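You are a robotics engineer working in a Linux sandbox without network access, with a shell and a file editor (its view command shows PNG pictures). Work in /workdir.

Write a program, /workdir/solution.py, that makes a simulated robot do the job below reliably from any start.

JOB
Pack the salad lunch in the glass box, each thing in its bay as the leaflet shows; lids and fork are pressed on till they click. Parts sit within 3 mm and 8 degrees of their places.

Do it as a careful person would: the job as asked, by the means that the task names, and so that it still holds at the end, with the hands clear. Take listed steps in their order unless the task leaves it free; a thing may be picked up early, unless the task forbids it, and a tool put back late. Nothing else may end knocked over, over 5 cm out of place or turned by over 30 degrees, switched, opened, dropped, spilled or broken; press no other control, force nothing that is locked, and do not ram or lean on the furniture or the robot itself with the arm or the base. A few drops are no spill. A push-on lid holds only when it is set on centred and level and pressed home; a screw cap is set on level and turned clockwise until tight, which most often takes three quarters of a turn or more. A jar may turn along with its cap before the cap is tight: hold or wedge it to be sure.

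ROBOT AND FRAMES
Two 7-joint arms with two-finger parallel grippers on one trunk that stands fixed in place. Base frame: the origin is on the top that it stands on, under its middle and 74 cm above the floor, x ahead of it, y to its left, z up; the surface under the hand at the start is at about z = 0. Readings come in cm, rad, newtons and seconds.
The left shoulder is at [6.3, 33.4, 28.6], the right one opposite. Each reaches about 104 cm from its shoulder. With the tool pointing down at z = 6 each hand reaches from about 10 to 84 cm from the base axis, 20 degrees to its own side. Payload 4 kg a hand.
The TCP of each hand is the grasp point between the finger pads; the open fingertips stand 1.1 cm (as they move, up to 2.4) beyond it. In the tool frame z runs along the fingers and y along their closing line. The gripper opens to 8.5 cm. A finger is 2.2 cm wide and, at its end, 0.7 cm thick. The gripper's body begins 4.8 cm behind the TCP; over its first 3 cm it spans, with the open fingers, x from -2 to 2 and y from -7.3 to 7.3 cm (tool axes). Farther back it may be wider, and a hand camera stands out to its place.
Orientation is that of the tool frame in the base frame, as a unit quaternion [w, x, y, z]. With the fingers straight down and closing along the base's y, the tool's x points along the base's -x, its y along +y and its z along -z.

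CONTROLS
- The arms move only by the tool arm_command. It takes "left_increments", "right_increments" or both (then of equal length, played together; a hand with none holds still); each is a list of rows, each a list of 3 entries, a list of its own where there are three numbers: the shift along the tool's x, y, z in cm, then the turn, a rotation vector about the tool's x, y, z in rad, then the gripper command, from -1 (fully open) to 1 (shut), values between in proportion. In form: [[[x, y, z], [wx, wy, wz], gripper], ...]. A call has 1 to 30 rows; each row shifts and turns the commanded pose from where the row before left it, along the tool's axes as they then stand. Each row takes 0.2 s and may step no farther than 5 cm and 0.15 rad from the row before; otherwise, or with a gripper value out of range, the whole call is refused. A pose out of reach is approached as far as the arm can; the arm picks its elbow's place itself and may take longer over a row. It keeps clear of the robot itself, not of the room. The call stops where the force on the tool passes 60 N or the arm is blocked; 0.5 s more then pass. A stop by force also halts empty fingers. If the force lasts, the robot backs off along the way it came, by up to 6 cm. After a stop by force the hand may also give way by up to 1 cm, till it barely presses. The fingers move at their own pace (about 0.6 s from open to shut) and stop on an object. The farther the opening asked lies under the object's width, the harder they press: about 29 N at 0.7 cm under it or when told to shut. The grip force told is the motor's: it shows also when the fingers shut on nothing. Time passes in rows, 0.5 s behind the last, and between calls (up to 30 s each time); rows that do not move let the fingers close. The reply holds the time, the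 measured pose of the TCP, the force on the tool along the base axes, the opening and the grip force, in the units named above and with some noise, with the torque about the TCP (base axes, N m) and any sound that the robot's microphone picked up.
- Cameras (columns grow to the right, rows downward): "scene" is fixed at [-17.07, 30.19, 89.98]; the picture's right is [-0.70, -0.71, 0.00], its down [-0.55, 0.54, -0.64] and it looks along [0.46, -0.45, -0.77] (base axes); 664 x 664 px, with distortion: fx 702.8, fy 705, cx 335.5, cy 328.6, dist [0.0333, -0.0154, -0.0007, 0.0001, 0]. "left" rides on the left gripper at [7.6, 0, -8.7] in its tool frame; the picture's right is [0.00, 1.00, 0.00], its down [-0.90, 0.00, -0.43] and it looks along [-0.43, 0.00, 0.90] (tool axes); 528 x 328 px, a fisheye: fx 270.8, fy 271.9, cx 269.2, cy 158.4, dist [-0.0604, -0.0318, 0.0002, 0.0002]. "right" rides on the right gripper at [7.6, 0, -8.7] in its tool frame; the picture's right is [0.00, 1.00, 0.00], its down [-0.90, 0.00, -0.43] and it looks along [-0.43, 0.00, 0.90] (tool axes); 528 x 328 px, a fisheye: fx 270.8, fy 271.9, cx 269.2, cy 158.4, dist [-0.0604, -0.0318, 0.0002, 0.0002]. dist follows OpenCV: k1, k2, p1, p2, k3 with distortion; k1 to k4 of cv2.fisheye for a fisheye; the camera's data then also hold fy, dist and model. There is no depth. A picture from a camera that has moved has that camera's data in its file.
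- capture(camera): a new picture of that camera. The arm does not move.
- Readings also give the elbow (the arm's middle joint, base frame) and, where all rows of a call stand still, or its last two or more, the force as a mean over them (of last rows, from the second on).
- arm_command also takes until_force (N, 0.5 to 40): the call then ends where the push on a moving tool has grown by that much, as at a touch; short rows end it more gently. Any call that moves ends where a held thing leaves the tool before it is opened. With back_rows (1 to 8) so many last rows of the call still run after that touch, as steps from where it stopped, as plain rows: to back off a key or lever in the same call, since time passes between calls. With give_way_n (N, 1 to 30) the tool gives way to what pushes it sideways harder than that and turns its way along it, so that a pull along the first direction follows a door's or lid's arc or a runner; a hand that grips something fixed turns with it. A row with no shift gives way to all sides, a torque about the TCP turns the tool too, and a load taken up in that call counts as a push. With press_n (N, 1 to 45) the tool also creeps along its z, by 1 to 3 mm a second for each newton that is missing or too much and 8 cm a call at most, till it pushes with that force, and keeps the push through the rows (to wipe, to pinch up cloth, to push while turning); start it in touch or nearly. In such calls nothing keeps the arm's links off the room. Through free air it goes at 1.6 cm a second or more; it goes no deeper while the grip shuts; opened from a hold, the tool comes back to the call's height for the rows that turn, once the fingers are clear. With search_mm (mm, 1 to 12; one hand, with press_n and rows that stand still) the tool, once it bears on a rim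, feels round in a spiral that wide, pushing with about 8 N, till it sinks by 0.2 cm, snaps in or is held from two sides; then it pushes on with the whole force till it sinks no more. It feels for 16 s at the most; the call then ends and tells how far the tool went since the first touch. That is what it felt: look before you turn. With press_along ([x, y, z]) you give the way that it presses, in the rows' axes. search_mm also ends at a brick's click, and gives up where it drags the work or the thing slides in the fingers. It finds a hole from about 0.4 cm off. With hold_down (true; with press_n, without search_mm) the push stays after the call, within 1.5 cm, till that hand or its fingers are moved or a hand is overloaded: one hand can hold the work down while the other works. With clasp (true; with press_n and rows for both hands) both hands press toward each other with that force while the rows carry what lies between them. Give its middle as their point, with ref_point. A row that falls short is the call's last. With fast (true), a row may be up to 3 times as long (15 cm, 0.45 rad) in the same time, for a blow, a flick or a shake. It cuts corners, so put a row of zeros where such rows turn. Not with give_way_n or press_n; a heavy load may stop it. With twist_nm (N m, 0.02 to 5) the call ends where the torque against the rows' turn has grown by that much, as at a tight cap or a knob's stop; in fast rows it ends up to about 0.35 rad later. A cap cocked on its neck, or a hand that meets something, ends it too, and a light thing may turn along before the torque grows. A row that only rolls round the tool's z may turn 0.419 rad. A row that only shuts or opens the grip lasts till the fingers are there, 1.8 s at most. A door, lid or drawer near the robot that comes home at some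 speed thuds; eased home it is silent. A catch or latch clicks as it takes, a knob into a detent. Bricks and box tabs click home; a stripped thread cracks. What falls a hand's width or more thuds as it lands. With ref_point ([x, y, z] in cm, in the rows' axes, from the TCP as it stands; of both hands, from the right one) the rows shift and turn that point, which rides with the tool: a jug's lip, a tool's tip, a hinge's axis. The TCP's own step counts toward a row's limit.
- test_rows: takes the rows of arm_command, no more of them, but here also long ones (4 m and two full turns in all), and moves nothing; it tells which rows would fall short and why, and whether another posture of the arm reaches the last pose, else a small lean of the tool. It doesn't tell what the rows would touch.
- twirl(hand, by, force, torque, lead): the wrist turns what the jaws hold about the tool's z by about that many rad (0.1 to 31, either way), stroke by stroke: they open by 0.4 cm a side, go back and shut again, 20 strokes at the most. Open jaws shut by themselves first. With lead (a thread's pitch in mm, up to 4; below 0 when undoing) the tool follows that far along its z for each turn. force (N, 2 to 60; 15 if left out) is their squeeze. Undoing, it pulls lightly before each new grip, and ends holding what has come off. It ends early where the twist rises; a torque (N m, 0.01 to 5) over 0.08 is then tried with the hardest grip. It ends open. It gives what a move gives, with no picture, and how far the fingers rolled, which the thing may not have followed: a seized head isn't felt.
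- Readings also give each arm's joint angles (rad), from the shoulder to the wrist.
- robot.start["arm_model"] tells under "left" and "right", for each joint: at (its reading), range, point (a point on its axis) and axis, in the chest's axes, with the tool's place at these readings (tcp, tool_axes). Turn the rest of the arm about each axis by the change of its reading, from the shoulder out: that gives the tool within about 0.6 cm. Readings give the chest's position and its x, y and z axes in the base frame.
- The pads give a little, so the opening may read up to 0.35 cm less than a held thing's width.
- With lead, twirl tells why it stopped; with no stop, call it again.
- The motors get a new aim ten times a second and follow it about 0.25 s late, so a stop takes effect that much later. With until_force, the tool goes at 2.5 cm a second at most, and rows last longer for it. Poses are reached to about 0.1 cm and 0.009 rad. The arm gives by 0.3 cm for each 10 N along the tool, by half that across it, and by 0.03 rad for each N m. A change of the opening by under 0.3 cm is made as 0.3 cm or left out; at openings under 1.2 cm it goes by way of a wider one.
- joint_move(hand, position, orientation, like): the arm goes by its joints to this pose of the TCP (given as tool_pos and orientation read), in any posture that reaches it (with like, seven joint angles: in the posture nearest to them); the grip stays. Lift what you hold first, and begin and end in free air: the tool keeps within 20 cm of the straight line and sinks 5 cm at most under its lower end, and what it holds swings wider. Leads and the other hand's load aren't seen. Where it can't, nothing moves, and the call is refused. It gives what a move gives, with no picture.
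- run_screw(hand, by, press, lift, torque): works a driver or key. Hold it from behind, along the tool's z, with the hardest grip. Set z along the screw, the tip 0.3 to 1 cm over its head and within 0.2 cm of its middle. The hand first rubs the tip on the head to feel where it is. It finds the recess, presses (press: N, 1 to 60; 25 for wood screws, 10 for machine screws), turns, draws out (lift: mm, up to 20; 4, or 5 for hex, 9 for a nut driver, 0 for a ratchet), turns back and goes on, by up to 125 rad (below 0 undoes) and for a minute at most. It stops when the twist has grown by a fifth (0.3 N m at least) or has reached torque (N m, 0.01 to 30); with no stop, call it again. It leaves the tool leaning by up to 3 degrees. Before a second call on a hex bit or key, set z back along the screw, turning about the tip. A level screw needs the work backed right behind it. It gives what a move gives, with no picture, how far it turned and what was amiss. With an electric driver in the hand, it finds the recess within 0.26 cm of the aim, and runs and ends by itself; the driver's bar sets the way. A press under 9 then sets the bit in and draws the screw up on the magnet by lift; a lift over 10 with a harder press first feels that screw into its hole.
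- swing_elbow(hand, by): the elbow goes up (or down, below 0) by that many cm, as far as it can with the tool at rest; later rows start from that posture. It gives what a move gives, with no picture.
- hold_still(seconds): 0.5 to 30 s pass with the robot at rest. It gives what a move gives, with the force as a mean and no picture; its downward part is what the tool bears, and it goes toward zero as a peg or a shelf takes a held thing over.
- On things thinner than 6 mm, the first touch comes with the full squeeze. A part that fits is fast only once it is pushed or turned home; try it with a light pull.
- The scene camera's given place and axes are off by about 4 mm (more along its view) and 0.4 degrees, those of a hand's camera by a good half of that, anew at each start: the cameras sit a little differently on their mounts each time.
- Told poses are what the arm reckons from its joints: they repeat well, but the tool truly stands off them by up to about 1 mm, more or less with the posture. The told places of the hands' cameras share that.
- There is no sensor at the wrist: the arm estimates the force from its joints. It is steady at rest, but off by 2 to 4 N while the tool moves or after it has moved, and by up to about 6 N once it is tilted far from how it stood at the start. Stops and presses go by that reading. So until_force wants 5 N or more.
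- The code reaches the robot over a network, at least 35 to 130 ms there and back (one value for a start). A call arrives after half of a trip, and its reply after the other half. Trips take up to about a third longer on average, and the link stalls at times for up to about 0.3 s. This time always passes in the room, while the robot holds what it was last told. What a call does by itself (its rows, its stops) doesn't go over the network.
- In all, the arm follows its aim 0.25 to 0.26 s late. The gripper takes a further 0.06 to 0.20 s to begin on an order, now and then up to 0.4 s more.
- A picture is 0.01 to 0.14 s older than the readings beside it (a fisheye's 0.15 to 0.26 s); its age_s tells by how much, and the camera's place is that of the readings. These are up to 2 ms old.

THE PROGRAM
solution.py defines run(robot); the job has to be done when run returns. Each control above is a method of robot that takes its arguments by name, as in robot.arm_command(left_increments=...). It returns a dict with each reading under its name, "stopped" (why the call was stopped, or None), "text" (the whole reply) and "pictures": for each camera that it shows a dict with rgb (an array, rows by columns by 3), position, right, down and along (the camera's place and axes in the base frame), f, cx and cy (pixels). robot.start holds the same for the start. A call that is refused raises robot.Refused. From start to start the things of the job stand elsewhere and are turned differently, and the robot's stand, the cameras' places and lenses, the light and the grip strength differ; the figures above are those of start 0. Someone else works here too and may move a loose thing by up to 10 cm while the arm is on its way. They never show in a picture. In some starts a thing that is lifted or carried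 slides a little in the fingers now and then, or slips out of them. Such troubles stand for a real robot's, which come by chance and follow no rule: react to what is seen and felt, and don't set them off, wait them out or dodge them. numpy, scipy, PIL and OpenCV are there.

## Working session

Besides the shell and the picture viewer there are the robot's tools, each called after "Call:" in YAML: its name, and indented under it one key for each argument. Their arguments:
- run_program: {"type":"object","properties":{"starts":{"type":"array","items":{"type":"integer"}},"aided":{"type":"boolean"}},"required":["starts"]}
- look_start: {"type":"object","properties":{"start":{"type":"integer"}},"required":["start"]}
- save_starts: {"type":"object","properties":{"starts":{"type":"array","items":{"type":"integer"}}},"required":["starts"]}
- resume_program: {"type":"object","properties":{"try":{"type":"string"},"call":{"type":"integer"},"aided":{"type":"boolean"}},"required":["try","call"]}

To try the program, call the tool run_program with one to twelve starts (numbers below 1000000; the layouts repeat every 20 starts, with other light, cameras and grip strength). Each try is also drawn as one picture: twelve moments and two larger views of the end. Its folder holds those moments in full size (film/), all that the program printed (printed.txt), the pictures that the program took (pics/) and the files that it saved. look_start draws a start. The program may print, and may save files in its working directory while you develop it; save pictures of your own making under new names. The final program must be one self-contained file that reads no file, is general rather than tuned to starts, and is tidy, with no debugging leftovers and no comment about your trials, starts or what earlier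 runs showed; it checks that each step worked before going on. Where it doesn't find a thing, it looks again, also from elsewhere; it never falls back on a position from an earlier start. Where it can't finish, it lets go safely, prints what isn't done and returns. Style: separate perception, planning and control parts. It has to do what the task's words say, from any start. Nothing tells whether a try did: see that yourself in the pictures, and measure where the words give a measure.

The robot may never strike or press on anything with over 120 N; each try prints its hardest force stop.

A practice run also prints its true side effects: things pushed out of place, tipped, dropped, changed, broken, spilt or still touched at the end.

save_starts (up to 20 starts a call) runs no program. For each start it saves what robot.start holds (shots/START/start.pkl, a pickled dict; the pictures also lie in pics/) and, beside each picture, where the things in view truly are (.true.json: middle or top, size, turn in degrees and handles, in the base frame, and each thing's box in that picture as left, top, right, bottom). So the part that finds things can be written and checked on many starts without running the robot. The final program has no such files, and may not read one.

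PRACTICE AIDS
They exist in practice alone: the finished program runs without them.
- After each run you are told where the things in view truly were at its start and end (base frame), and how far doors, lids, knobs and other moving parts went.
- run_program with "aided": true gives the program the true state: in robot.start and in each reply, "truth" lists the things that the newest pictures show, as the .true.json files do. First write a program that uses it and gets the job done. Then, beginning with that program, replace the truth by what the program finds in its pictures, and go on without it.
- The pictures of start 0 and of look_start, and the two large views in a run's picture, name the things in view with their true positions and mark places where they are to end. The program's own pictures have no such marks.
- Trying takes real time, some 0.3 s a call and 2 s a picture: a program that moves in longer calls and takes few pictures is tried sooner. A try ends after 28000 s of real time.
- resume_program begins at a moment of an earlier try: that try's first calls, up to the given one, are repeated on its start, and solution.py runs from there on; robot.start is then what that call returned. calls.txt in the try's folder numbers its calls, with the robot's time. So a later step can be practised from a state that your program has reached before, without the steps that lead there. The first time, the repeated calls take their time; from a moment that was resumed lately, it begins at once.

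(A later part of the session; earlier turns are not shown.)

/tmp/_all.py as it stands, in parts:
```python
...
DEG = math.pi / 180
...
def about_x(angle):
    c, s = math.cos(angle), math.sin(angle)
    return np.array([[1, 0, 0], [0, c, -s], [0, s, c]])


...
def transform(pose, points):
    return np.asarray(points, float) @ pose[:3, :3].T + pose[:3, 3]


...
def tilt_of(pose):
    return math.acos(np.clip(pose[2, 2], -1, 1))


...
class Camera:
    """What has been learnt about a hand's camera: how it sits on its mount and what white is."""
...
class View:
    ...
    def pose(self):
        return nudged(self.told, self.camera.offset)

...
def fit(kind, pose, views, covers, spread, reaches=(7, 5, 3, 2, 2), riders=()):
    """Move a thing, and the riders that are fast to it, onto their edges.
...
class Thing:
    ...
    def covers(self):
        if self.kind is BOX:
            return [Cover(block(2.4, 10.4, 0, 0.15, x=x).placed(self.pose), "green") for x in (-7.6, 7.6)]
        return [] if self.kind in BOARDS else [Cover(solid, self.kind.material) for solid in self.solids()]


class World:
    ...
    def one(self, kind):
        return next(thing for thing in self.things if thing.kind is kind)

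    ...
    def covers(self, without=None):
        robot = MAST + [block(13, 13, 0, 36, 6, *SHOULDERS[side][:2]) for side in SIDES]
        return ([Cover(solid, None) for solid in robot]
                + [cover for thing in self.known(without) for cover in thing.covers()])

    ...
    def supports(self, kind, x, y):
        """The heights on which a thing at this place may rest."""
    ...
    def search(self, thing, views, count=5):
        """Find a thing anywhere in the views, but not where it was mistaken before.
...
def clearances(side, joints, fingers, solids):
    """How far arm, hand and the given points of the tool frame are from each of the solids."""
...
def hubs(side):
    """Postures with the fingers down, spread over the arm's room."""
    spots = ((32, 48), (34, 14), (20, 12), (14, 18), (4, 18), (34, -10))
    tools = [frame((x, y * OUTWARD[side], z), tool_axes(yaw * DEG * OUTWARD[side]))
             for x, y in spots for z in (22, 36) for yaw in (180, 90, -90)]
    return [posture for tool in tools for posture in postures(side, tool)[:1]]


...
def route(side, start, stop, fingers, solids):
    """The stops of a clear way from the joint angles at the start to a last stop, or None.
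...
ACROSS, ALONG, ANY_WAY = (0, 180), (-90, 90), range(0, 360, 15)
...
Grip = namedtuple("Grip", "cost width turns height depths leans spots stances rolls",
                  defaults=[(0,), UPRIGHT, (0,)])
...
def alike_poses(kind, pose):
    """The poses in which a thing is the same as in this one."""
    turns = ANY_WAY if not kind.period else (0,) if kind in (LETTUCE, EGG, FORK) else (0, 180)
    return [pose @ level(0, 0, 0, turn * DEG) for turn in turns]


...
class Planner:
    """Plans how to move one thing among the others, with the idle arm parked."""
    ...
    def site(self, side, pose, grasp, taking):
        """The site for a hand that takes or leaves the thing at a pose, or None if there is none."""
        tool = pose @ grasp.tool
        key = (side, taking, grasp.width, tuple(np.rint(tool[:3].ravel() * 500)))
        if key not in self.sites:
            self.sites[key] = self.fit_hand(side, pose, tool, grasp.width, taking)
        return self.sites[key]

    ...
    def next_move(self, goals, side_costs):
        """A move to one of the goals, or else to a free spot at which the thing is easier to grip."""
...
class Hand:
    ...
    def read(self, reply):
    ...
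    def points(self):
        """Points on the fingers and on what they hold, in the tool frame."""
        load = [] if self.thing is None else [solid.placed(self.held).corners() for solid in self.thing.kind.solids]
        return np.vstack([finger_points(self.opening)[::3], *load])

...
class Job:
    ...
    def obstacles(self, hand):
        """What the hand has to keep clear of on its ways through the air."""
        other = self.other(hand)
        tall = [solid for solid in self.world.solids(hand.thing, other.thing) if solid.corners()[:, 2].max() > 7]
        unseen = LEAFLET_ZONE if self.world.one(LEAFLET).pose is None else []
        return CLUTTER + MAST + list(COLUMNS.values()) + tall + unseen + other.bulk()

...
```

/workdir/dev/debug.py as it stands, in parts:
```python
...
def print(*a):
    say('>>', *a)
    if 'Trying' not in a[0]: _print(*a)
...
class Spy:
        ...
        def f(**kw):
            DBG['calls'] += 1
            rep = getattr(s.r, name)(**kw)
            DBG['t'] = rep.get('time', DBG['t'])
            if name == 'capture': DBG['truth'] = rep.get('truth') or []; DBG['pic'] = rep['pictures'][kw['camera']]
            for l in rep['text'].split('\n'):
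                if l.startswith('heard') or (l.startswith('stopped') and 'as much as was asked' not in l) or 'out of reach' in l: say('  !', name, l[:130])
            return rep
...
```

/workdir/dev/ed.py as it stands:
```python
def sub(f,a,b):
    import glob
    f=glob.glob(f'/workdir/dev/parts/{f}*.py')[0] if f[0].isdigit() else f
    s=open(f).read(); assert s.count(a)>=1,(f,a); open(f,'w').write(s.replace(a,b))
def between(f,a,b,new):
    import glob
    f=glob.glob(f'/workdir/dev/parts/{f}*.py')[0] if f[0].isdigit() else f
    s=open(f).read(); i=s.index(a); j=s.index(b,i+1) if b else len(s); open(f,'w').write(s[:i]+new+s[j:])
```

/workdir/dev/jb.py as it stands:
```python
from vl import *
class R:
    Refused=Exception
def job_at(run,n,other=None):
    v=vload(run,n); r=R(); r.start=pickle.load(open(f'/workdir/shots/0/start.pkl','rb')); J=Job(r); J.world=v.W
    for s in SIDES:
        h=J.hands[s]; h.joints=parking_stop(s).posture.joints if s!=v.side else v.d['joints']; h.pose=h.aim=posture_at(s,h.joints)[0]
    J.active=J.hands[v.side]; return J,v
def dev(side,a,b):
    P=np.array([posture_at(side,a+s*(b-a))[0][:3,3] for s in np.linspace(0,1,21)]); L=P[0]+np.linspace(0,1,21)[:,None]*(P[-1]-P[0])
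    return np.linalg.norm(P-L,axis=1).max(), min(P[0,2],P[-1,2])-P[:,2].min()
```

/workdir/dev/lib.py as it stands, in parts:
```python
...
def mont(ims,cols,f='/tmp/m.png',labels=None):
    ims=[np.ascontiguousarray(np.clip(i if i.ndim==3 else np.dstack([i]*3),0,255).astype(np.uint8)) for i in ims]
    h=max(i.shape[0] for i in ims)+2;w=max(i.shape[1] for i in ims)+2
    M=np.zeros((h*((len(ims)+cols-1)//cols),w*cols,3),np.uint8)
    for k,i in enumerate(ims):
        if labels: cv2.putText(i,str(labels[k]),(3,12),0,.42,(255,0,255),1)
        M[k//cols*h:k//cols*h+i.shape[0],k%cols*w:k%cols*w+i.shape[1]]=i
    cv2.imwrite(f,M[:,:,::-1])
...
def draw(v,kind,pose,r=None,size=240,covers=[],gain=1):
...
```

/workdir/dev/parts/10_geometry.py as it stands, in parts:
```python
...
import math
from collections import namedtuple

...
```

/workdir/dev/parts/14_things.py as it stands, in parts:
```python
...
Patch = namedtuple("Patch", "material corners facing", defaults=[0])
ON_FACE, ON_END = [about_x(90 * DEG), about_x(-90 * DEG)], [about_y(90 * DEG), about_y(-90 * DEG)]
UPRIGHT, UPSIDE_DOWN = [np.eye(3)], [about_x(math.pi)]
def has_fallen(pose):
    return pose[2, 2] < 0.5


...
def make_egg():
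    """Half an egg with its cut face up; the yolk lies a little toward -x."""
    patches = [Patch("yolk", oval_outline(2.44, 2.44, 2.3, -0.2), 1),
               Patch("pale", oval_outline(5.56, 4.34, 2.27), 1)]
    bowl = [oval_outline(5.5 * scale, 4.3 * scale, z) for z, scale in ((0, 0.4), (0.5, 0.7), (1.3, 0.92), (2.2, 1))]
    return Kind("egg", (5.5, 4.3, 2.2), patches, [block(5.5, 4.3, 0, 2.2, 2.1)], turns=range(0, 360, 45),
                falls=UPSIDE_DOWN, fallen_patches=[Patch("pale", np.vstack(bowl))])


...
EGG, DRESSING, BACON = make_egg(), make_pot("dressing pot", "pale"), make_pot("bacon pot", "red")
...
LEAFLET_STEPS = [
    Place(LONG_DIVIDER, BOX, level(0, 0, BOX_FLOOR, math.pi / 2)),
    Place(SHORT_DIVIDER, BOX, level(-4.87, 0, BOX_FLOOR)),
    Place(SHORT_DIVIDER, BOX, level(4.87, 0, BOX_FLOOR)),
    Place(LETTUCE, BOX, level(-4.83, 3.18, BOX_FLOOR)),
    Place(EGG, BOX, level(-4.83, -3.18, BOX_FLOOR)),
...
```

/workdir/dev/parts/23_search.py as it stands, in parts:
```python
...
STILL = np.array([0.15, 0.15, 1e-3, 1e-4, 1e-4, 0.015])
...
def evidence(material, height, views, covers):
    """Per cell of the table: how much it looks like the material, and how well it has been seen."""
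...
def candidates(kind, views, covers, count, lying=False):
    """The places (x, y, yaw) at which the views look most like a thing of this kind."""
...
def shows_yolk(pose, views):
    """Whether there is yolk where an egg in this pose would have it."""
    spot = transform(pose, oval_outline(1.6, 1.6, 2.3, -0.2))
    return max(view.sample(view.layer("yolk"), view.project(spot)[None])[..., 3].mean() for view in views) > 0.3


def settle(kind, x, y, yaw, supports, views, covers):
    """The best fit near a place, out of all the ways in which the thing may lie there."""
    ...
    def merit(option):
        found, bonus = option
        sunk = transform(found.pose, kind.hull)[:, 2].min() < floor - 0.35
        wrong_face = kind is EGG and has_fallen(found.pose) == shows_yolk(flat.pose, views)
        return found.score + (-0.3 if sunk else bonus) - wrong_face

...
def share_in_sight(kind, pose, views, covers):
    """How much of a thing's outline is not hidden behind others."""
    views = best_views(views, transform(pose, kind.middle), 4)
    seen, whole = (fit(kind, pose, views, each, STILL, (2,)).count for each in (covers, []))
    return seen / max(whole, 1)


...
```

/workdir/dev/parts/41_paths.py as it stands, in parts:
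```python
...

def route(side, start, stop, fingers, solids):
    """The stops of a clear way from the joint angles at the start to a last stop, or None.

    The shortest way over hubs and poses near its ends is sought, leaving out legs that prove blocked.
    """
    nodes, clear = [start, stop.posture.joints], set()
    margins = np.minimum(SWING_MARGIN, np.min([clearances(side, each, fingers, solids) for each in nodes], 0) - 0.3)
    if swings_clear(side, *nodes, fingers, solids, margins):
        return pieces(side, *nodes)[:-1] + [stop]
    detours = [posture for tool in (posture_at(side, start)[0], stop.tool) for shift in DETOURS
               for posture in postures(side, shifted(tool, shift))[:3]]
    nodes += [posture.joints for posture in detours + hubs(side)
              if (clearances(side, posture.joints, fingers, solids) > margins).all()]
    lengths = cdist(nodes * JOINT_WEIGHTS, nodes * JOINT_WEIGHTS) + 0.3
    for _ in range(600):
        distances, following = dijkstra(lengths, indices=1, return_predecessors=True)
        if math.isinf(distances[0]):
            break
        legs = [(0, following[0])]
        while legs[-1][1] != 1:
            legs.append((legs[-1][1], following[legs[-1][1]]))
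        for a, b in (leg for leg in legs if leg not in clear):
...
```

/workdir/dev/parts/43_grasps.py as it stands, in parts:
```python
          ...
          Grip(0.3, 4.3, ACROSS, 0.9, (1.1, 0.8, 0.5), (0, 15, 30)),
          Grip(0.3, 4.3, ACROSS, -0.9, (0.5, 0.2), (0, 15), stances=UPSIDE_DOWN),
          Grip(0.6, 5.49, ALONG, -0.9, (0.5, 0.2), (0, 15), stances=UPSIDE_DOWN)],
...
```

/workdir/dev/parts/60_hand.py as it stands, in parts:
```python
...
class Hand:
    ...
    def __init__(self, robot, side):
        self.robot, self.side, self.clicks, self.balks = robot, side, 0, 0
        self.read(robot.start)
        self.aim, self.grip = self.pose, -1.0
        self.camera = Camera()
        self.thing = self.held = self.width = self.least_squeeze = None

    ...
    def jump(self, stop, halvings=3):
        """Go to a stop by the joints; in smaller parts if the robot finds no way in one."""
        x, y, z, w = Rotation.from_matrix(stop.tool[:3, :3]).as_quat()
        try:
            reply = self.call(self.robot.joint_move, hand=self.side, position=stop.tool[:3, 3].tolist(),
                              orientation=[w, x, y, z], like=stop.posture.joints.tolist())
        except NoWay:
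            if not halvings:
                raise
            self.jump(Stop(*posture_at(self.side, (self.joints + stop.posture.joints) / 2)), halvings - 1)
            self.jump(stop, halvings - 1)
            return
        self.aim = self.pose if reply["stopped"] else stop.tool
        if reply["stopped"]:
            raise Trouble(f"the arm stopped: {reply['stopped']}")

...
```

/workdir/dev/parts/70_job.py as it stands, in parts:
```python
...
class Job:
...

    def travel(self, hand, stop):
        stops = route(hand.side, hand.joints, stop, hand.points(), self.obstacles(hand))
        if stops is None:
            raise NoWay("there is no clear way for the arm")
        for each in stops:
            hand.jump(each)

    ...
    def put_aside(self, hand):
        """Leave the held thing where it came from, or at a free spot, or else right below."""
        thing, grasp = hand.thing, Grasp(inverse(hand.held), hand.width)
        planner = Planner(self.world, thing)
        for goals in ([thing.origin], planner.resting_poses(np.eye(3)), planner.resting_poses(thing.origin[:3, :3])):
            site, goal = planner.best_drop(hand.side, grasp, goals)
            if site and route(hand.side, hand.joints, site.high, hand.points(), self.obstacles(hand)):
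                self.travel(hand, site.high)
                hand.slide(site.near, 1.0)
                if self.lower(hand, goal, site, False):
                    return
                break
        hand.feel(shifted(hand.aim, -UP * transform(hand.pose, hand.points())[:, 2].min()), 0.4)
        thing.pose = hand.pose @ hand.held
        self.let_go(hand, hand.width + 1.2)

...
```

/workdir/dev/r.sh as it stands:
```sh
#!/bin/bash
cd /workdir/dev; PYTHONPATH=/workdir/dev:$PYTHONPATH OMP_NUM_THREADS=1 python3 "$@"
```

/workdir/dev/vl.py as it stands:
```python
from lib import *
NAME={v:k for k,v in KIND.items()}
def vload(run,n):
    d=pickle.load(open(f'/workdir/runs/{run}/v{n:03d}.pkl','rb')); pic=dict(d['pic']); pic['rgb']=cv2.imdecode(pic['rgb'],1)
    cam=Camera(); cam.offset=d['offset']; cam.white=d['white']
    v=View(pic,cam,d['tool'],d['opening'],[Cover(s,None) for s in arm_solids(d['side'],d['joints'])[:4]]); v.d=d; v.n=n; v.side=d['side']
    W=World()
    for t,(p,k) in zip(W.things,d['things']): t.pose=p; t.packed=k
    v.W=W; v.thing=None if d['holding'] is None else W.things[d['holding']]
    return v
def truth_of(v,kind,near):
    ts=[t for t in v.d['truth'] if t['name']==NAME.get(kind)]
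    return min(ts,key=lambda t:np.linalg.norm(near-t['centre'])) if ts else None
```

Call:
run_program:
  starts: [0,2,3,4,5,7]
  aided: true

```text
start 0: the program ran to its end; ended at 740 s after 322 calls; force stops 0; side effects: none; picture: runs/032_start0/film.png
truly, at the start (base frame, cm): glass lunch box middle [29.4, -9.6, 3.2], turned 170.0 degrees; long divider middle [34.8, 28.0, 3.6], turned 1.0 degrees; short divider middle [34.9, 22.7, 3.6], turned 1.0 degrees; short divider middle [34.9, 17.4, 3.6], turned 1.0 degrees; lettuce chunk middle [37.0, 7.8, 3.1], turned 16.0 degrees; boiled egg half middle [29.4, 4.4, 2.3], turned 101.0 degrees; dressing pot middle [22.6, -25.6, 2.9], turned -91.0 degrees; bacon pot middle [22.5, -33.1, 2.9], turned -91.0 degrees; pot lid middle [19.9, -41.8, 1.8], turned -26.0 degrees; pot lid middle [29.9, -32.5, 1.8], turned 86.0 degrees; lunch box lid middle [38.6, -48.5, 2.6], turned -147.0 degrees; travel fork middle [24.5, 22.2, 1.7], turned -87.0 degrees; lunch leaflet middle [58.3, -11.8, 13.3], turned -89.0 degrees; prep board middle [31.3, -37.7, 0.6], turned -91.0 degrees; prep board middle [32.9, 17.5, 1.1], turned -89.0 degrees
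truly, at the end (base frame, cm): glass lunch box middle [29.4, -9.6, 3.2], turned 170.0 degrees; long divider middle [34.8, 28.0, 3.6], turned 1.0 degrees; short divider middle [34.9, 22.7, 3.6], turned 1.0 degrees; short divider middle [34.9, 17.4, 3.6], turned 1.0 degrees; lettuce chunk middle [25.3, -5.6, 2.6], turned -11.0 degrees; boiled egg half middle [24.2, -12.0, 1.8], turned -10.0 degrees; dressing pot middle [22.6, -25.6, 2.9], turned -91.0 degrees; bacon pot middle [22.5, -33.1, 2.9], turned -91.0 degrees; pot lid middle [19.9, -41.8, 1.8], turned -26.0 degrees; pot lid middle [29.9, -32.5, 1.8], turned 86.0 degrees; lunch box lid middle [38.6, -48.5, 2.6], turned -147.0 degrees; travel fork middle [24.5, 22.2, 1.7], turned -87.0 degrees; prep board middle [31.3, -37.7, 0.6], turned -91.0 degrees
The lunch is packed.

start 2: the program ran to its end; ended at 2592 s after 1250 calls; force stops 0; side effects: none; picture: runs/032_start2/film.png
truly, at the start (base frame, cm): glass lunch box middle [28.9, 10.5, 3.2], turned -90.0 degrees; long divider middle [33.9, 49.1, 3.6], turned 2.0 degrees; short divider middle [34.1, 43.8, 3.6], turned 2.0 degrees; short divider middle [34.4, 38.5, 3.6], turned 2.0 degrees; lettuce chunk middle [39.4, 27.3, 3.1], turned 83.0 degrees; boiled egg half middle [29.1, 25.9, 2.3], turned -133.0 degrees; dressing pot middle [37.0, -3.7, 2.9], turned 81.0 degrees; bacon pot middle [26.9, -9.2, 2.9], turned -116.0 degrees; pot lid middle [8.4, -16.3, 0.6], turned 154.0 degrees; pot lid middle [28.9, -18.9, 1.8], turned -164.0 degrees; lunch box lid middle [42.9, -26.1, 2.4], turned 92.0 degrees; travel fork middle [23.8, 43.0, 1.7], turned -86.0 degrees; prep board middle [32.4, 38.5, 1.1], turned -88.0 degrees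; lunch leaflet middle [59.0, 13.9, 13.3], turned -93.0 degrees; prep board middle [32.9, -18.0, 0.6], turned -93.0 degrees
truly, at the end (base frame, cm): glass lunch box middle [28.9, 10.5, 3.2], turned -90.0 degrees; long divider middle [33.9, 49.1, 3.6], turned 2.0 degrees; short divider middle [34.1, 43.8, 3.6], turned 2.0 degrees; short divider middle [34.4, 38.5, 3.6], turned 2.0 degrees; lettuce chunk middle [32.0, 15.4, 2.6], turned -91.0 degrees; boiled egg half middle [32.1, 35.1, 3.1], turned 22.0 degrees; dressing pot middle [37.0, -3.7, 2.9], turned 81.0 degrees; bacon pot middle [26.9, -9.2, 2.9], turned -116.0 degrees; pot lid middle [8.4, -16.3, 0.6], turned 154.0 degrees; pot lid middle [28.9, -18.9, 1.8], turned -164.0 degrees; lunch box lid middle [42.9, -26.1, 2.4], turned 92.0 degrees; travel fork middle [23.8, 43.0, 1.7], turned -86.0 degrees; prep board middle [32.4, 38.5, 1.1], turned -88.0 degrees
Giving up, since the egg is not where it was. Not packed: egg.

start 3: the program ran to its end; ended at 559 s after 265 calls; force stops 0; side effects: none; picture: runs/032_start3/film.png
truly, at the start (base frame, cm): glass lunch box middle [28.4, 4.7, 3.2], turned -162.0 degrees; long divider middle [30.6, 46.3, 3.6], turned -8.0 degrees; short divider middle [29.9, 41.0, 3.6], turned -8.0 degrees; short divider middle [29.2, 35.8, 3.6], turned -8.0 degrees; lettuce chunk middle [37.0, 26.7, 3.1], turned -44.0 degrees; boiled egg half middle [22.8, 23.4, 2.3], turned -3.0 degrees; dressing pot middle [18.1, -11.0, 2.9], turned -90.0 degrees; bacon pot middle [20.0, -26.6, 2.9], turned -1.0 degrees; pot lid middle [8.1, -23.4, 0.6], turned -155.0 degrees; pot lid middle [18.1, -34.6, 1.8], turned -90.0 degrees; lunch box lid middle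 [31.7, -23.0, 2.6], turned -90.0 degrees; travel fork middle [19.5, 42.0, 1.7], turned -95.0 degrees; lunch leaflet middle [54.4, 4.9, 13.3], turned -90.0 degrees; prep board middle [26.9, -23.0, 0.6], turned -90.0 degrees; prep board middle [27.3, 36.1, 1.1], turned -98.0 degrees
truly, at the end (base frame, cm): glass lunch box middle [28.4, 4.7, 3.2], turned -162.0 degrees; long divider middle [30.6, 46.3, 3.6], turned -8.0 degrees; short divider middle [29.9, 41.0, 3.6], turned -8.0 degrees; short divider middle [29.2, 35.8, 3.6], turned -8.0 degrees; lettuce chunk middle [33.8, 3.1, 2.6], turned -163.0 degrees; boiled egg half middle [32.0, 9.3, 1.8], turned -162.0 degrees; dressing pot middle [18.1, -11.0, 2.9], turned -90.0 degrees; bacon pot middle [20.0, -26.6, 2.9], turned -1.0 degrees; pot lid middle [8.1, -23.4, 0.6], turned -155.0 degrees; pot lid middle [18.1, -34.6, 1.8], turned -90.0 degrees; lunch box lid middle [31.7, -23.0, 2.6], turned -90.0 degrees; travel fork middle [19.5, 42.0, 1.7], turned -95.0 degrees; prep board middle [27.3, 36.1, 1.1], turned -98.0 degrees
The lunch is packed.

start 4: the program ran to its end; ended at 1930 s after 965 calls; force stops 0; side effects: none; picture: runs/032_start4/film.png
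truly, at the start (base frame, cm): glass lunch box middle [23.2, 6.8, 3.2], turned -166.0 degrees; long divider middle [33.5, 44.1, 3.6], turned 9.0 degrees; short divider middle [34.3, 38.9, 3.6], turned 9.0 degrees; short divider middle [35.2, 33.7, 3.6], turned 9.0 degrees; lettuce chunk middle [43.7, 19.0, 2.6], turned -140.0 degrees; boiled egg half middle [38.8, 27.4, 2.3], turned 24.0 degrees; dressing pot middle [37.8, -4.0, 2.1], turned 25.0 degrees; bacon pot middle [25.2, -6.0, 2.3], turned -163.0 degrees; pot lid middle [8.6, -21.4, 0.6], turned -29.0 degrees; pot lid middle [23.1, -34.6, 1.8], turned -90.0 degrees; lunch box lid middle [38.7, -29.6, 2.6], turned 77.0 degrees; travel fork middle [24.1, 36.8, 1.7], turned -78.0 degrees; prep board middle [31.9, -23.0, 0.6], turned -90.0 degrees; lunch leaflet middle [59.6, 7.0, 13.3], turned -87.0 degrees; prep board middle [33.2, 33.5, 1.1], turned -81.0 degrees
truly, at the end (base frame, cm): glass lunch box middle [23.2, 6.8, 3.2], turned -166.0 degrees; long divider middle [33.5, 44.1, 3.6], turned 9.0 degrees; short divider middle [34.3, 38.9, 3.6], turned 9.0 degrees; short divider middle [35.2, 33.7, 3.6], turned 9.0 degrees; lettuce chunk middle [28.6, 5.0, 2.6], turned -164.0 degrees; boiled egg half middle [33.7, 28.7, 3.1], turned 23.0 degrees; dressing pot middle [37.8, -4.0, 2.1], turned 25.0 degrees; bacon pot middle [25.2, -6.0, 2.3], turned -163.0 degrees; pot lid middle [8.6, -21.4, 0.6], turned -29.0 degrees; pot lid middle [23.1, -34.6, 1.8], turned -90.0 degrees; lunch box lid middle [38.7, -29.6, 2.6], turned 77.0 degrees; travel fork middle [24.1, 36.8, 1.7], turned -78.0 degrees; prep board middle [33.2, 33.5, 1.1], turned -81.0 degrees
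Giving up, since the egg is not to be found. Not packed: egg.

start 5: the program ran to its end; ended at 2248 s after 1039 calls; force stops 0; side effects: none; picture: runs/032_start5/film.png
truly, at the start (base frame, cm): glass lunch box middle [29.5, 5.1, 3.2], turned -180.0 degrees; long divider middle [31.7, 40.6, 3.6], turned -8.0 degrees; short divider middle [30.9, 35.4, 3.6], turned -8.0 degrees; short divider middle [30.2, 30.1, 3.6], turned -8.0 degrees; lettuce chunk middle [26.7, 24.7, 3.1], turned 179.0 degrees; boiled egg half middle [18.7, 21.4, 2.3], turned 98.0 degrees; dressing pot middle [18.1, -11.0, 2.9], turned -90.0 degrees; bacon pot middle [18.1, -18.5, 2.9], turned -90.0 degrees; pot lid middle [18.1, -26.4, 1.8], turned -90.0 degrees; pot lid middle [18.1, -34.6, 1.8], turned -90.0 degrees; lunch box lid middle [34.5, -31.0, 2.6], turned 12.0 degrees; travel fork middle [20.6, 36.5, 1.7], turned -96.0 degrees; lunch leaflet middle [54.0, 2.8, 13.3], turned -89.0 degrees; prep board middle [26.9, -23.0, 0.6], turned -90.0 degrees; prep board middle [28.2, 30.5, 1.1], turned -98.0 degrees
truly, at the end (base frame, cm): glass lunch box middle [29.5, 5.1, 3.2], turned -180.0 degrees; long divider middle [31.7, 40.6, 3.6], turned -8.0 degrees; short divider middle [30.9, 35.4, 3.6], turned -8.0 degrees; short divider middle [30.2, 30.1, 3.6], turned -8.0 degrees; lettuce chunk middle [34.3, 1.9, 2.6], turned 179.0 degrees; boiled egg half middle [30.5, -5.1, 1.1], turned -179.0 degrees; dressing pot middle [18.1, -11.0, 2.9], turned -90.0 degrees; bacon pot middle [18.1, -18.5, 2.9], turned -90.0 degrees; pot lid middle [18.1, -26.4, 1.8], turned -90.0 degrees; pot lid middle [18.1, -34.6, 1.8], turned -90.0 degrees; lunch box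 lid middle [34.5, -31.0, 2.6], turned 12.0 degrees; travel fork middle [20.6, 36.5, 1.7], turned -96.0 degrees
Giving up, since the egg is not to be found. Not packed: egg.

start 7: the program ran to its end; ended at 270 s after 124 calls; force stops 0; side effects: none; picture: runs/032_start7/film.png
truly, at the start (base frame, cm): glass lunch box middle [29.1, -9.4, 3.2], turned 9.0 degrees; long divider middle [33.9, 28.5, 3.6], turned 0.0 degrees; short divider middle [33.9, 23.2, 3.6], turned 0.0 degrees; short divider middle [33.9, 17.9, 3.6], turned 0.0 degrees; lettuce chunk middle [37.5, 6.2, 3.1], turned -108.0 degrees; boiled egg half middle [26.0, 2.7, 1.8], turned 125.0 degrees; dressing pot middle [41.8, -26.3, 2.9], turned -178.0 degrees; bacon pot middle [25.8, -32.8, 2.9], turned 69.0 degrees; pot lid middle [16.6, -40.1, 0.6], turned -47.0 degrees; pot lid middle [23.1, -49.6, 1.8], turned -90.0 degrees; lunch box lid middle [39.2, -48.1, 2.6], turned 151.0 degrees; travel fork middle [23.1, 32.6, 1.7], turned 74.0 degrees; lunch leaflet middle [58.5, -5.4, 13.3], turned -86.0 degrees; prep board middle [31.9, -38.0, 0.6], turned -90.0 degrees
truly, at the end (base frame, cm): glass lunch box middle [29.1, -9.4, 3.2], turned 9.0 degrees; long divider middle [33.9, 28.5, 3.6], turned 0.0 degrees; short divider middle [33.9, 23.2, 3.6], turned 0.0 degrees; short divider middle [33.9, 17.9, 3.6], turned 0.0 degrees; lettuce chunk middle [12.5, 12.8, 2.5], turned -123.0 degrees; boiled egg half middle [26.0, 2.8, 1.8], turned 125.0 degrees; dressing pot middle [41.8, -26.3, 2.9], turned -178.0 degrees; bacon pot middle [25.8, -32.8, 2.9], turned 69.0 degrees; pot lid middle [16.6, -40.1, 0.6], turned -47.0 degrees; pot lid middle [23.1, -49.6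, 1.8], turned -90.0 degrees; lunch box lid middle [39.2, -48.1, 2.6], turned 151.0 degrees; travel fork middle [23.1, 32.6, 1.7], turned 74.0 degrees; prep board middle [31.9, 18.0, 1.1], turned -90.0 degrees
Giving up, since there is no clear way for the arm. Not packed: lettuce, egg.
The right hand stays where it is, since there is no clear way for the arm.
```

```bash
cd /workdir/dev; for s in 0 2 7; do echo "== $s"; awk '/INJECTED/{f=1} f' ../runs/032_start$s/log.txt | grep -vE "touch|follow|let go|  !|grip True" | sed 's/>> Trying again, since//; s/cost.*lean/lean/' | cut -c1-125 | head -$((s==7?16:32)); done
```

```text
== 0
#115 INJECTED tumble of lettuce -85.05588246745364 [16.03  7.99 14.96]
#115  it slipped out.
#126 search lettuce True [23, 24, 25] [20.08  5.46  2.67] err [ 0.08  0.06 -0.03] y-0 t18/162
#133 measure lettuce True [26, 27] (0.8, 147) [20.08  5.44  2.63] err [ 0.08  0.04 -0.07] y-0 t162/162
#139 measure lettuce True [26, 27, 28, 29] (0.82, 279) [20.08  5.45  2.65] err [ 0.08  0.05 -0.05] y0 t162/162
#147  the lettuce has moved.
#158 measure lettuce False [31, 32] (0.0, 141) [20.08  5.45  2.65] err [ 4.38 -5.85  0.75] y9 t162/180
#158 measure lettuce False [32] (0.0, 70) [20.08  5.45  2.65] err [ 4.38 -5.85  0.75] y9 t162/180
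#158 search lettuce True [32] [15.78 11.39  1.86] err [ 0.08  0.09 -0.04] y-0 t0/180
#158  the lettuce is not where it was.
#165 measure lettuce True [33, 34] (0.75, 146) [15.76 11.35  1.9 ] err [0.06 0.05 0.  ] y-0 t180/180
#171 measure lettuce True [33, 34, 35, 36] (0.78, 281) [15.75 11.35  1.9 ] err [ 0.05  0.05 -0.  ] y-0 t180/180
#214 measure lettuce True [39, 40] (0.75, 146) [16.06  6.07  1.9 ] err [ 0.06  0.07 -0.  ] y-1 t0/0
#214 plan lettuce right  w5.5 final lean 0/0 open 7.5/6.0 0.2s
#241 measure lettuce True [43, 44] (0.55, 142) [25.36 -5.56  2.6 ] err [0.06 0.04 0.  ] y0 t0/0
#251 measure egg True [45, 46] (0.82, 166) [29.38  4.41  2.3 ] err [-0.02  0.01  0.  ] y1 t0/0
#251 plan egg left  w5.5 final lean 0/0 open 7.5/6.2 0.4s
#267 INJECTED tumble of egg -89.35937667919657 [35.98  8.03 14.94]
#267  it slipped out.
#280 search egg True [48, 49, 50] [34.63  2.28  1.64] err [-0.07  0.08 -0.06] y0 t36/36
#287 measure egg True [51, 52] (0.87, 152) [34.65  2.29  1.73] err [-0.05  0.09  0.03] y1 t36/36
#293 measure egg True [51, 52, 53, 54] (0.88, 283) [34.63  2.28  1.68] err [-0.07  0.08 -0.02] y-0 t36/36
#293 plan egg left  w5.5 final lean 26/10 open 7.5/6.2 0.4s
#320 measure egg True [57, 58] (0.88, 172) [ 24.21 -11.93   1.8 ] err [0.01 0.07 0.  ] y0 t0/0
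#320 >> The lunch is packed.
#322 pictures 58 cpu 57
== 2
#82 INJECTED tumble of lettuce -87.97332232561645 [16.   -6.04 14.98]
#82  it slipped out.
#93 search lettuce True [20, 21, 22] [16.76 -8.54  2.6 ] err [0.16 0.06 0.1 ] y-0 t90/90
#100 measure lettuce True [23, 24] (0.64, 141) [16.74 -8.56  2.55] err [0.14 0.04 0.05] y-0 t90/90
#106 measure lettuce True [23, 24, 25, 26] (0.71, 271) [16.74 -8.55  2.54] err [0.14 0.05 0.04] y-0 t90/90
#106 plan lettuce left  w5.5 stage [15.45 -2.18  2.4 ] t90 lean 0/0 open 7.5/6.2 2.3s
#133 measure lettuce True [29, 30] (0.77, 142) [16.02 -4.25  2.55] err [ 0.02 -0.15  0.05] y180 t90/90
#140 measure lettuce True [29, 30, 31, 32] (0.75, 274) [16.04 -4.22  2.55] err [ 0.04 -0.12  0.05] y180 t90/90
#140 plan lettuce left  w5.5 stage [14.15 -9.57  2.4 ] t90 lean 0/0 open 7.5/6.2 2.1s
#171 measure lettuce True [35, 36] (0.79, 145) [ 15.97 -10.13   2.4 ] err [-0.13  0.07 -0.1 ] y-180 t90/90
#179 measure lettuce True [35, 36, 37, 38] (0.81, 280) [ 16.01 -10.14   2.56] err [-0.09  0.06  0.06] y180 t90/90
#179 plan lettuce right  w5.5 stage [14. 10.  0.] t0 lean 45/45 open 7.5/6.2 0.5s
#208 measure lettuce True [41, 42] (0.74, 148) [14.14  9.98  1.9 ] err [ 0.04 -0.02 -0.  ] y1 t0/0
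#208 plan lettuce right  w5.5 final lean 0/0 open 7.5/6.0 0.1s
#235 measure lettuce True [45, 46] (0.6, 144) [32.06 15.39  2.6 ] err [ 0.06 -0.01  0.  ] y1 t0/0
#244 measure egg True [47, 48] (0.9, 163) [29.17 25.92  2.3 ] err [ 0.07  0.02 -0.  ] y0 t0/0
#244 plan egg right  w5.5 final lean 0/0 open 7.5/6.2 0.5s
#262 INJECTED tumble of egg -86.4834724599069 [33.98 30.01 14.94]
#262  it slipped out.
#274 search egg True [50, 51, 52] [32.18 34.96  3.33] err [ 0.08 -0.14  0.23] y178 t82/79
#274 plan egg None 0.8s
#284 measure egg False [53, 54] (0.23, 156) [32.18 34.96  3.33] err [ 0.08 -0.14  0.23] y178 t82/79
#284 measure egg False [54] (0.19, 48) [32.18 34.96  3.33] err [ 0.08 -0.14  0.23] y178 t82/79
#284 search egg False [54]  err [ 0.08 -0.14  0.23] y178 t82/79
#314 search egg False [60, 61, 62]  err [ 0.08 -0.14  0.23] y178 t82/79
#336 search egg False [66, 67, 68]  err [ 0.08 -0.14  0.23] y178 t82/79
#336  the egg is not where it was.
#366 search egg False [74, 75, 76]  
#388 search egg False [80, 81, 82]  
#388  the egg is not to be found.
#418 search egg False [88, 89, 90]  
#440 search egg False [94, 95, 96]  
== 7
#80 INJECTED tumble of lettuce -87.15746180109268 [14.03 11.98 14.96]
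#80  it slipped out.
#93 search lettuce True [20, 21, 22] [12.46 12.91  2.52] err [-0.14  0.21  0.02] y-180 t90/90
#100 measure lettuce True [23, 24] (0.68, 146) [12.46 12.85  2.59] err [-0.14  0.15  0.09] y180 t90/90
#106 measure lettuce True [23, 24, 25, 26] (0.69, 276) [12.62 12.79  2.54] err [0.02 0.09 0.04] y-0 t90/90
#106 plan lettuce right  w5.5 stage [14. 18.  0.] t0 lean 45/45 open 7.5/6.2 0.4s
#116  there is no clear way for the arm.
#124  there is no clear way for the arm.
#124  there is no clear way for the arm.
#124  there is no clear way for the arm.
#124  there is no clear way for the arm.
#124  there is no clear way for the arm.
#124  there is no clear way for the arm.
#124  there is no clear way for the arm.
#124  there is no clear way for the arm.
#124  there is no clear way for the arm.
```

```bash
cd /workdir/dev; sed -n '/#106 plan/,/#124/p' ../runs/032_start7/log.txt | cut -c1-200; sed -n 100,126p ../runs/032_start7/calls.txt | tr '\n' ';'; ls ../runs/032_start7/v*.pkl | tail -2; cat > t32.py <<'E'
from jb import *
J,v=job_at('032_start7',27); print(v.d['caller'],v.side,v.tool,v.d['joints'],v.d['holding'])
h=J.hands[v.side]; ob=J.obstacles(h); c=clearances(h.side,h.joints,h.points(),ob); print(c.round(1))
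E
./r.sh t32.py
```

```text
#106 plan lettuce right  w5.5 stage [14. 18.  0.] t0 cost 2.3+0.7+0.0 lean 45/45 open 7.5/6.2 0.4s
#114   grip True 5.4 9.2 last look 27 (0.51, 100) err [0.08 0.08 0.04] y0 t90/90
#116 >> Trying again, since there is no clear way for the arm.
#121     touch [-0.01  0.06  0.61] z 5.26
#121   let go off [-0.01  0.05  0.64] 5.4 7.9
#124 >> Trying again, since there is no clear way for the arm.
100 222.0 s capture;101 230.6 s joint_move;102 231.8 s hold_still;103 231.8 s capture;104 237.2 s joint_move;105 238.3 s hold_still;106 238.4 s capture;107 241.0 s arm_command;108 244.0 s joint_move;109 247.5 s arm_command;110 248.5 s hold_still;111 248.6 s capture;112 249.4 s arm_command;113 252.6 s arm_command;114 253.9 s arm_command;115 255.9 s arm_command;116 257.6 s arm_command;117 258.9 s joint_move;118 261.5 s arm_command;119 262.3 s arm_command;120 263.0 s arm_command;121 266.4 s arm_command;122 267.6 s arm_command;123 269.1 s arm_command;124 270.1 s arm_command;../runs/032_start7/v026.pkl
../runs/032_start7/v027.pkl
['carry', 'pick', 'pick'] right [[-0.593  0.546  0.593 11.92 ]
 [ 0.386  0.838 -0.386 13.23 ]
 [-0.707 -0.    -0.707  8.35 ]
 [ 0.     0.     0.     1.   ]] [ 1.466  1.133 -0.674  1.251  0.962  1.758  0.274] None
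[-1.1  2.   7.2  5.3  4.5  2.7  4.8 32.3 39.1  3.3  5.8 12.2 20.  24.1 27.3 31.2 35.5 40.4 35.4 32.8 36.5]
```

View /workdir/runs/032_start7/film.png

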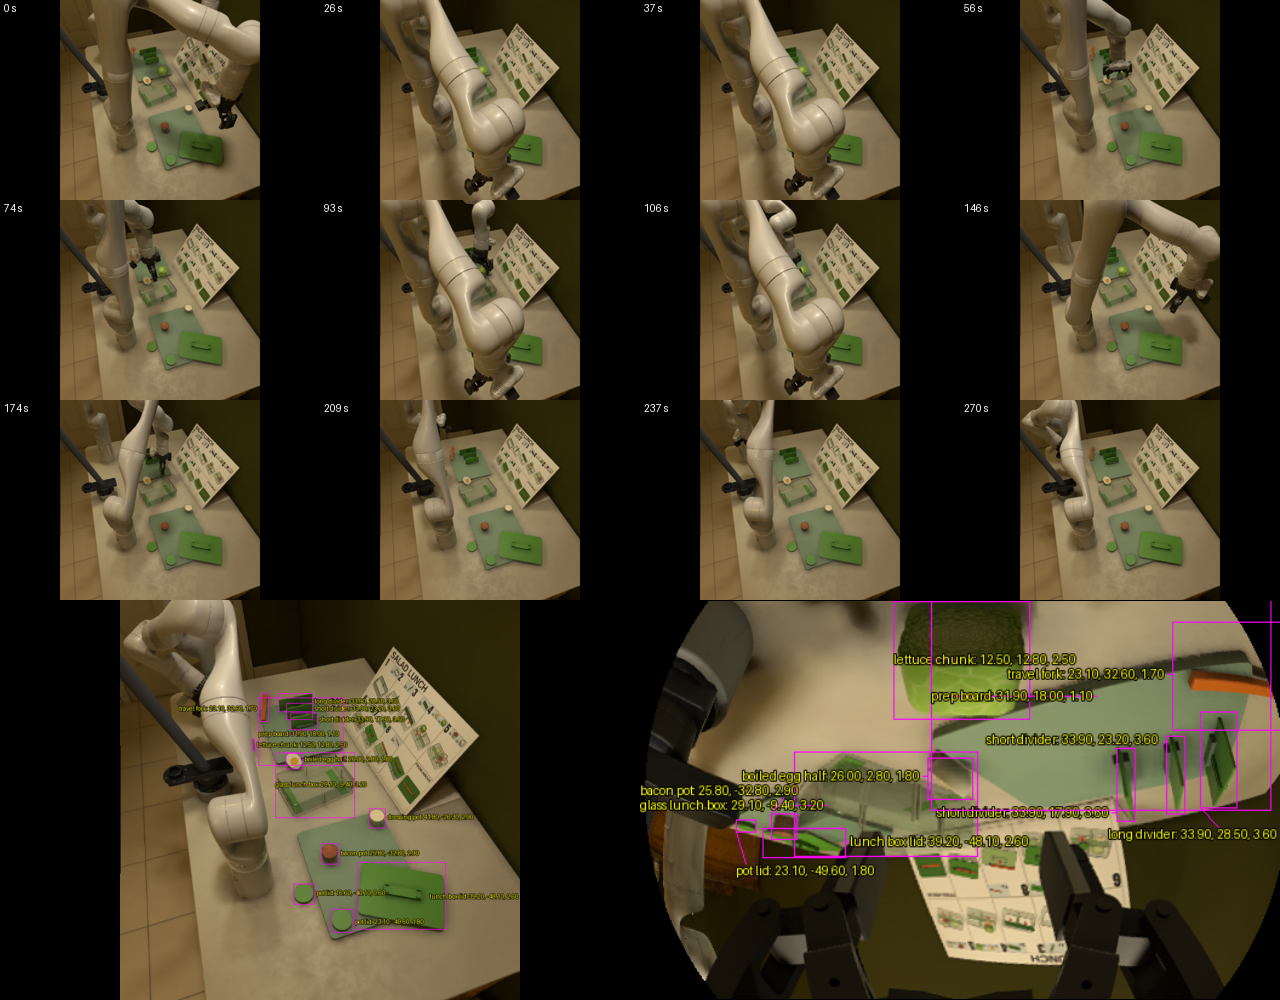

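```bash
cd /workdir/dev; cat > /tmp/e.py <<'E'
from ed import *
sub('41','def route(side, start, stop, fingers, solids):','def route(side, start, stop, fingers, solids, trail=()):')
sub('41','''    The shortest way over hubs and poses near its ends is sought, leaving out legs that prove blocked.
''','''    The shortest way is sought over hubs, poses near its ends and the trail along which the arm came,
    leaving out legs that prove blocked.
''')
sub('41','''    nodes += [posture.joints for posture in detours + hubs(side)
              if (clearances(side, posture.joints, fingers, solids) > margins).all()]
''','''    nodes += [joints for joints in [posture.joints for posture in detours + hubs(side)] + list(trail)
              if (clearances(side, joints, fingers, solids) > margins).all()]
''')
sub('60','''        self.camera = Camera()
''','''        self.camera, self.trail = Camera(), deque(maxlen=16)
''')
sub('60','''        self.aim = self.pose if reply["stopped"] else stop.tool
''','''        self.aim = self.pose if reply["stopped"] else stop.tool
        self.trail.append(self.joints)
''')
sub('10','from collections import namedtuple','from collections import deque, namedtuple')
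sub('70','''    def travel(self, hand, stop):
        stops = route(hand.side, hand.joints, stop, hand.points(), self.obstacles(hand))
''','''    def way_to(self, hand, stop):
        return route(hand.side, hand.joints, stop, hand.points(), self.obstacles(hand), hand.trail)

    def travel(self, hand, stop):
        stops = self.way_to(hand, stop)
''')
sub('70','if site and route(hand.side, hand.joints, site.high, hand.points(), self.obstacles(hand)):','if site and self.way_to(hand, site.high):')
sub('14','''falls=UPSIDE_DOWN, fallen_patches=[Patch("pale", np.vstack(bowl))])''','''falls=[*UPSIDE_DOWN, about_x(80 * DEG)], fallen_patches=[Patch("pale", np.vstack(bowl)), patches[0]])''')
sub('23','''        wrong_face = kind is EGG and has_fallen(found.pose) == shows_yolk(flat.pose, views)
''','''        wrong_face = kind is EGG and found.pose[2, 2] * (1 if shows_yolk(flat.pose, views) else -1) < -0.5
''')
sub('43','''          Grip(0.3, 4.3, ACROSS, -0.9,''','''          Grip(0.3, 5.49, ALONG, 0.2, (1.3, 0.7), (0, 20, 40), stances=ON_FACE),
          Grip(0.3, 4.3, ACROSS, -0.9,''')
E
python3 - < /tmp/e.py; for s in 4 5; do echo "== $s"; awk '/INJECTED tumble of egg/{f=1} f' ../runs/032_start$s/log.txt | grep -vE "touch|follow|let go|  !|grip True" | sed 's/>> Trying again, since//; s/cost.*lean/lean/' | cut -c1-125 | head -5; done
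cat > t31.py <<'E'
from vl import *
import re
for run in ('032_start2','032_start4','032_start5'):
    L=open(f'/workdir/runs/{run}/log.txt').read().split('tumble of egg')[1]
    sets=[eval(m) for m in re.findall(r'(?:search|measure) egg \w+ (\[[\d, ]+\])',L)][:2]
    for ns in sets:
        vs=[vload(run,n) for n in ns]; W=vs[-1].W; th=W.one(EGG); t=truth_of(vs[-1],EGG,np.zeros(3))
        if t is None: continue
        x,y,_=t['centre']; t0=time.time(); f=settle(EGG,x+.3,y-.3,0.3,W.supports(EGG,x,y),vs,W.covers(th))
        print(run,ns,round(f.score,2),f.count,transform(f.pose,EGG.middle)-t['centre'],round(tilt_of(f.pose)/DEG),t['tilt'],[round(fit(EGG,f.pose,[v],W.covers(th),STILL,(2,)).score,2) for v in vs],round(time.time()-t0,1))
        th.dropped=True; th.pose=None; r=W.search(th,vs); print('   search',r,r and (th.middle-t['centre'],round(tilt_of(th.pose)/DEG)))
        if r:
            J=Planner(W,th).next_move(alike_poses(EGG,W.box.pose@LEAFLET_STEPS[4].pose),dict(left=0,right=0)); print('   plan',J and (J.side,J.goal[:3,3],J.goal[2,2],bool(J.meeting)))
E
./r.sh t31.py
```

```text
== 4
#165 INJECTED tumble of egg -88.60957571098194 [35.99 23.98 15.  ]
#165  it slipped out.
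#176 search egg True [36, 37, 38] [48.1  23.93  0.15] err [14.4  -4.77 -2.95] y-99 t63/79
#176 plan egg None 0.8s
#183 measure egg False [39, 40] (0.26, 101) [48.1  23.93  0.15] err [14.4  -4.77 -2.95] y-99 t63/79
== 5
#222 INJECTED tumble of egg -85.75501416501905 [ 30.   -14.02  15.03]
#222  it slipped out.
#234 search egg False [44, 45, 46]  
#264 search egg False [52, 53, 54]  
#286 search egg False [58, 59, 60]  
032_start2 [50, 51, 52] 0.61 99 [ 0.094 -0.117  0.235] 80 79 [0.57, 0.48, 0.46] 1.4
   search True (array([ 0.082, -0.136,  0.231]), 82)
   plan ('left', array([34.385, 28.982,  3.026]), np.float64(0.1438608299380129), False)
032_start2 [53, 54] 0.44 115 [-0.011 -0.129  0.172] 80 79 [0.26, 0.6] 1.2
   search False False
032_start4 [36, 37, 38] 0.48 115 [ 0.027 -0.091  0.167] 80 79 [0.29, 0.57, 0.45] 1.5
   search True (array([ 0.009, -0.09 ,  0.163]), 80)
   plan ('left', array([39.374, 13.116,  1.743]), np.float64(0.17364647876309341), False)
032_start4 [39, 40] 0.0 0 [ 0.3 -0.3 -2. ] 0 79 [0.0, 0.04] 0.0
   search False False
032_start5 [44, 45, 46] 0.61 104 [0.015 0.032 0.193] 180 180 [0.54, 0.52, 0.5] 2.0
   search False False
032_start5 [52, 53, 54] 0.44 66 [ 0.116 -0.539  0.066] 180 180 [0.33, 0.35, 0.3] 1.8
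   search False False
```

```bash
cd /workdir/dev; cat > t33.py <<'E'
from vl import *
ims=[]
for run,ns in (('032_start5',[44,45,46]),('032_start2',[53,54]),('032_start4',[36,37,38])):
    vs=[vload(run,n) for n in ns]; W=vs[-1].W; th=W.one(EGG); t=truth_of(vs[-1],EGG,np.zeros(3)); x,y,_=t['centre']; covers=W.covers(th)
    f=settle(EGG,x+.3,y-.3,0.3,W.supports(EGG,x,y),vs,covers)
    ims+=[draw(v,EGG,f.pose,size=200,covers=covers) for v in vs]
    alike=[c for c in covers if c.material in (None,'yolk')]
    print(t['centre'],np.array(candidates(EGG,vs,alike,5,True))[:,:2].tolist(),np.array(candidates(EGG,vs,covers,5,True))[:,:2].tolist(),share_in_sight(EGG,f.pose,vs,covers))
    e,s=evidence('pale',1.5,vs,alike); i,j=int((x+8)*2),int((y+66)*2); ims.append(cv2.resize((e*s)[i-25:i+25,j-25:j+25]*255,(200,200)))
mont(ims,6)
E
./r.sh t33.py
```

```text
[30.5, -5.1, 1.1] [[24.0, -5.0], [17.0, -11.0], [33.5, -5.0], [46.0, 14.5], [17.5, 2.5]] [[24.0, -5.0], [33.5, -5.0], [17.5, 2.5], [41.5, -14.0], [20.5, 11.5]] 1.0
[32.1, 35.1, 3.1] [[54.0, 32.0], [19.0, 31.0], [32.5, 22.5], [31.5, 35.0], [46.0, 32.0]] [[47.0, 32.0], [32.0, 22.5], [31.5, 35.5], [19.0, 31.0], [35.0, 22.5]] 1.0
[33.7, 28.7, 3.1] [[38.0, -5.5], [33.5, 29.0], [51.0, 25.0], [52.0, 7.5], [52.5, -2.5]] [[33.0, -2.5], [33.5, 29.0], [31.0, -5.0], [27.0, 16.0], [20.0, 38.0]] 1.0
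```

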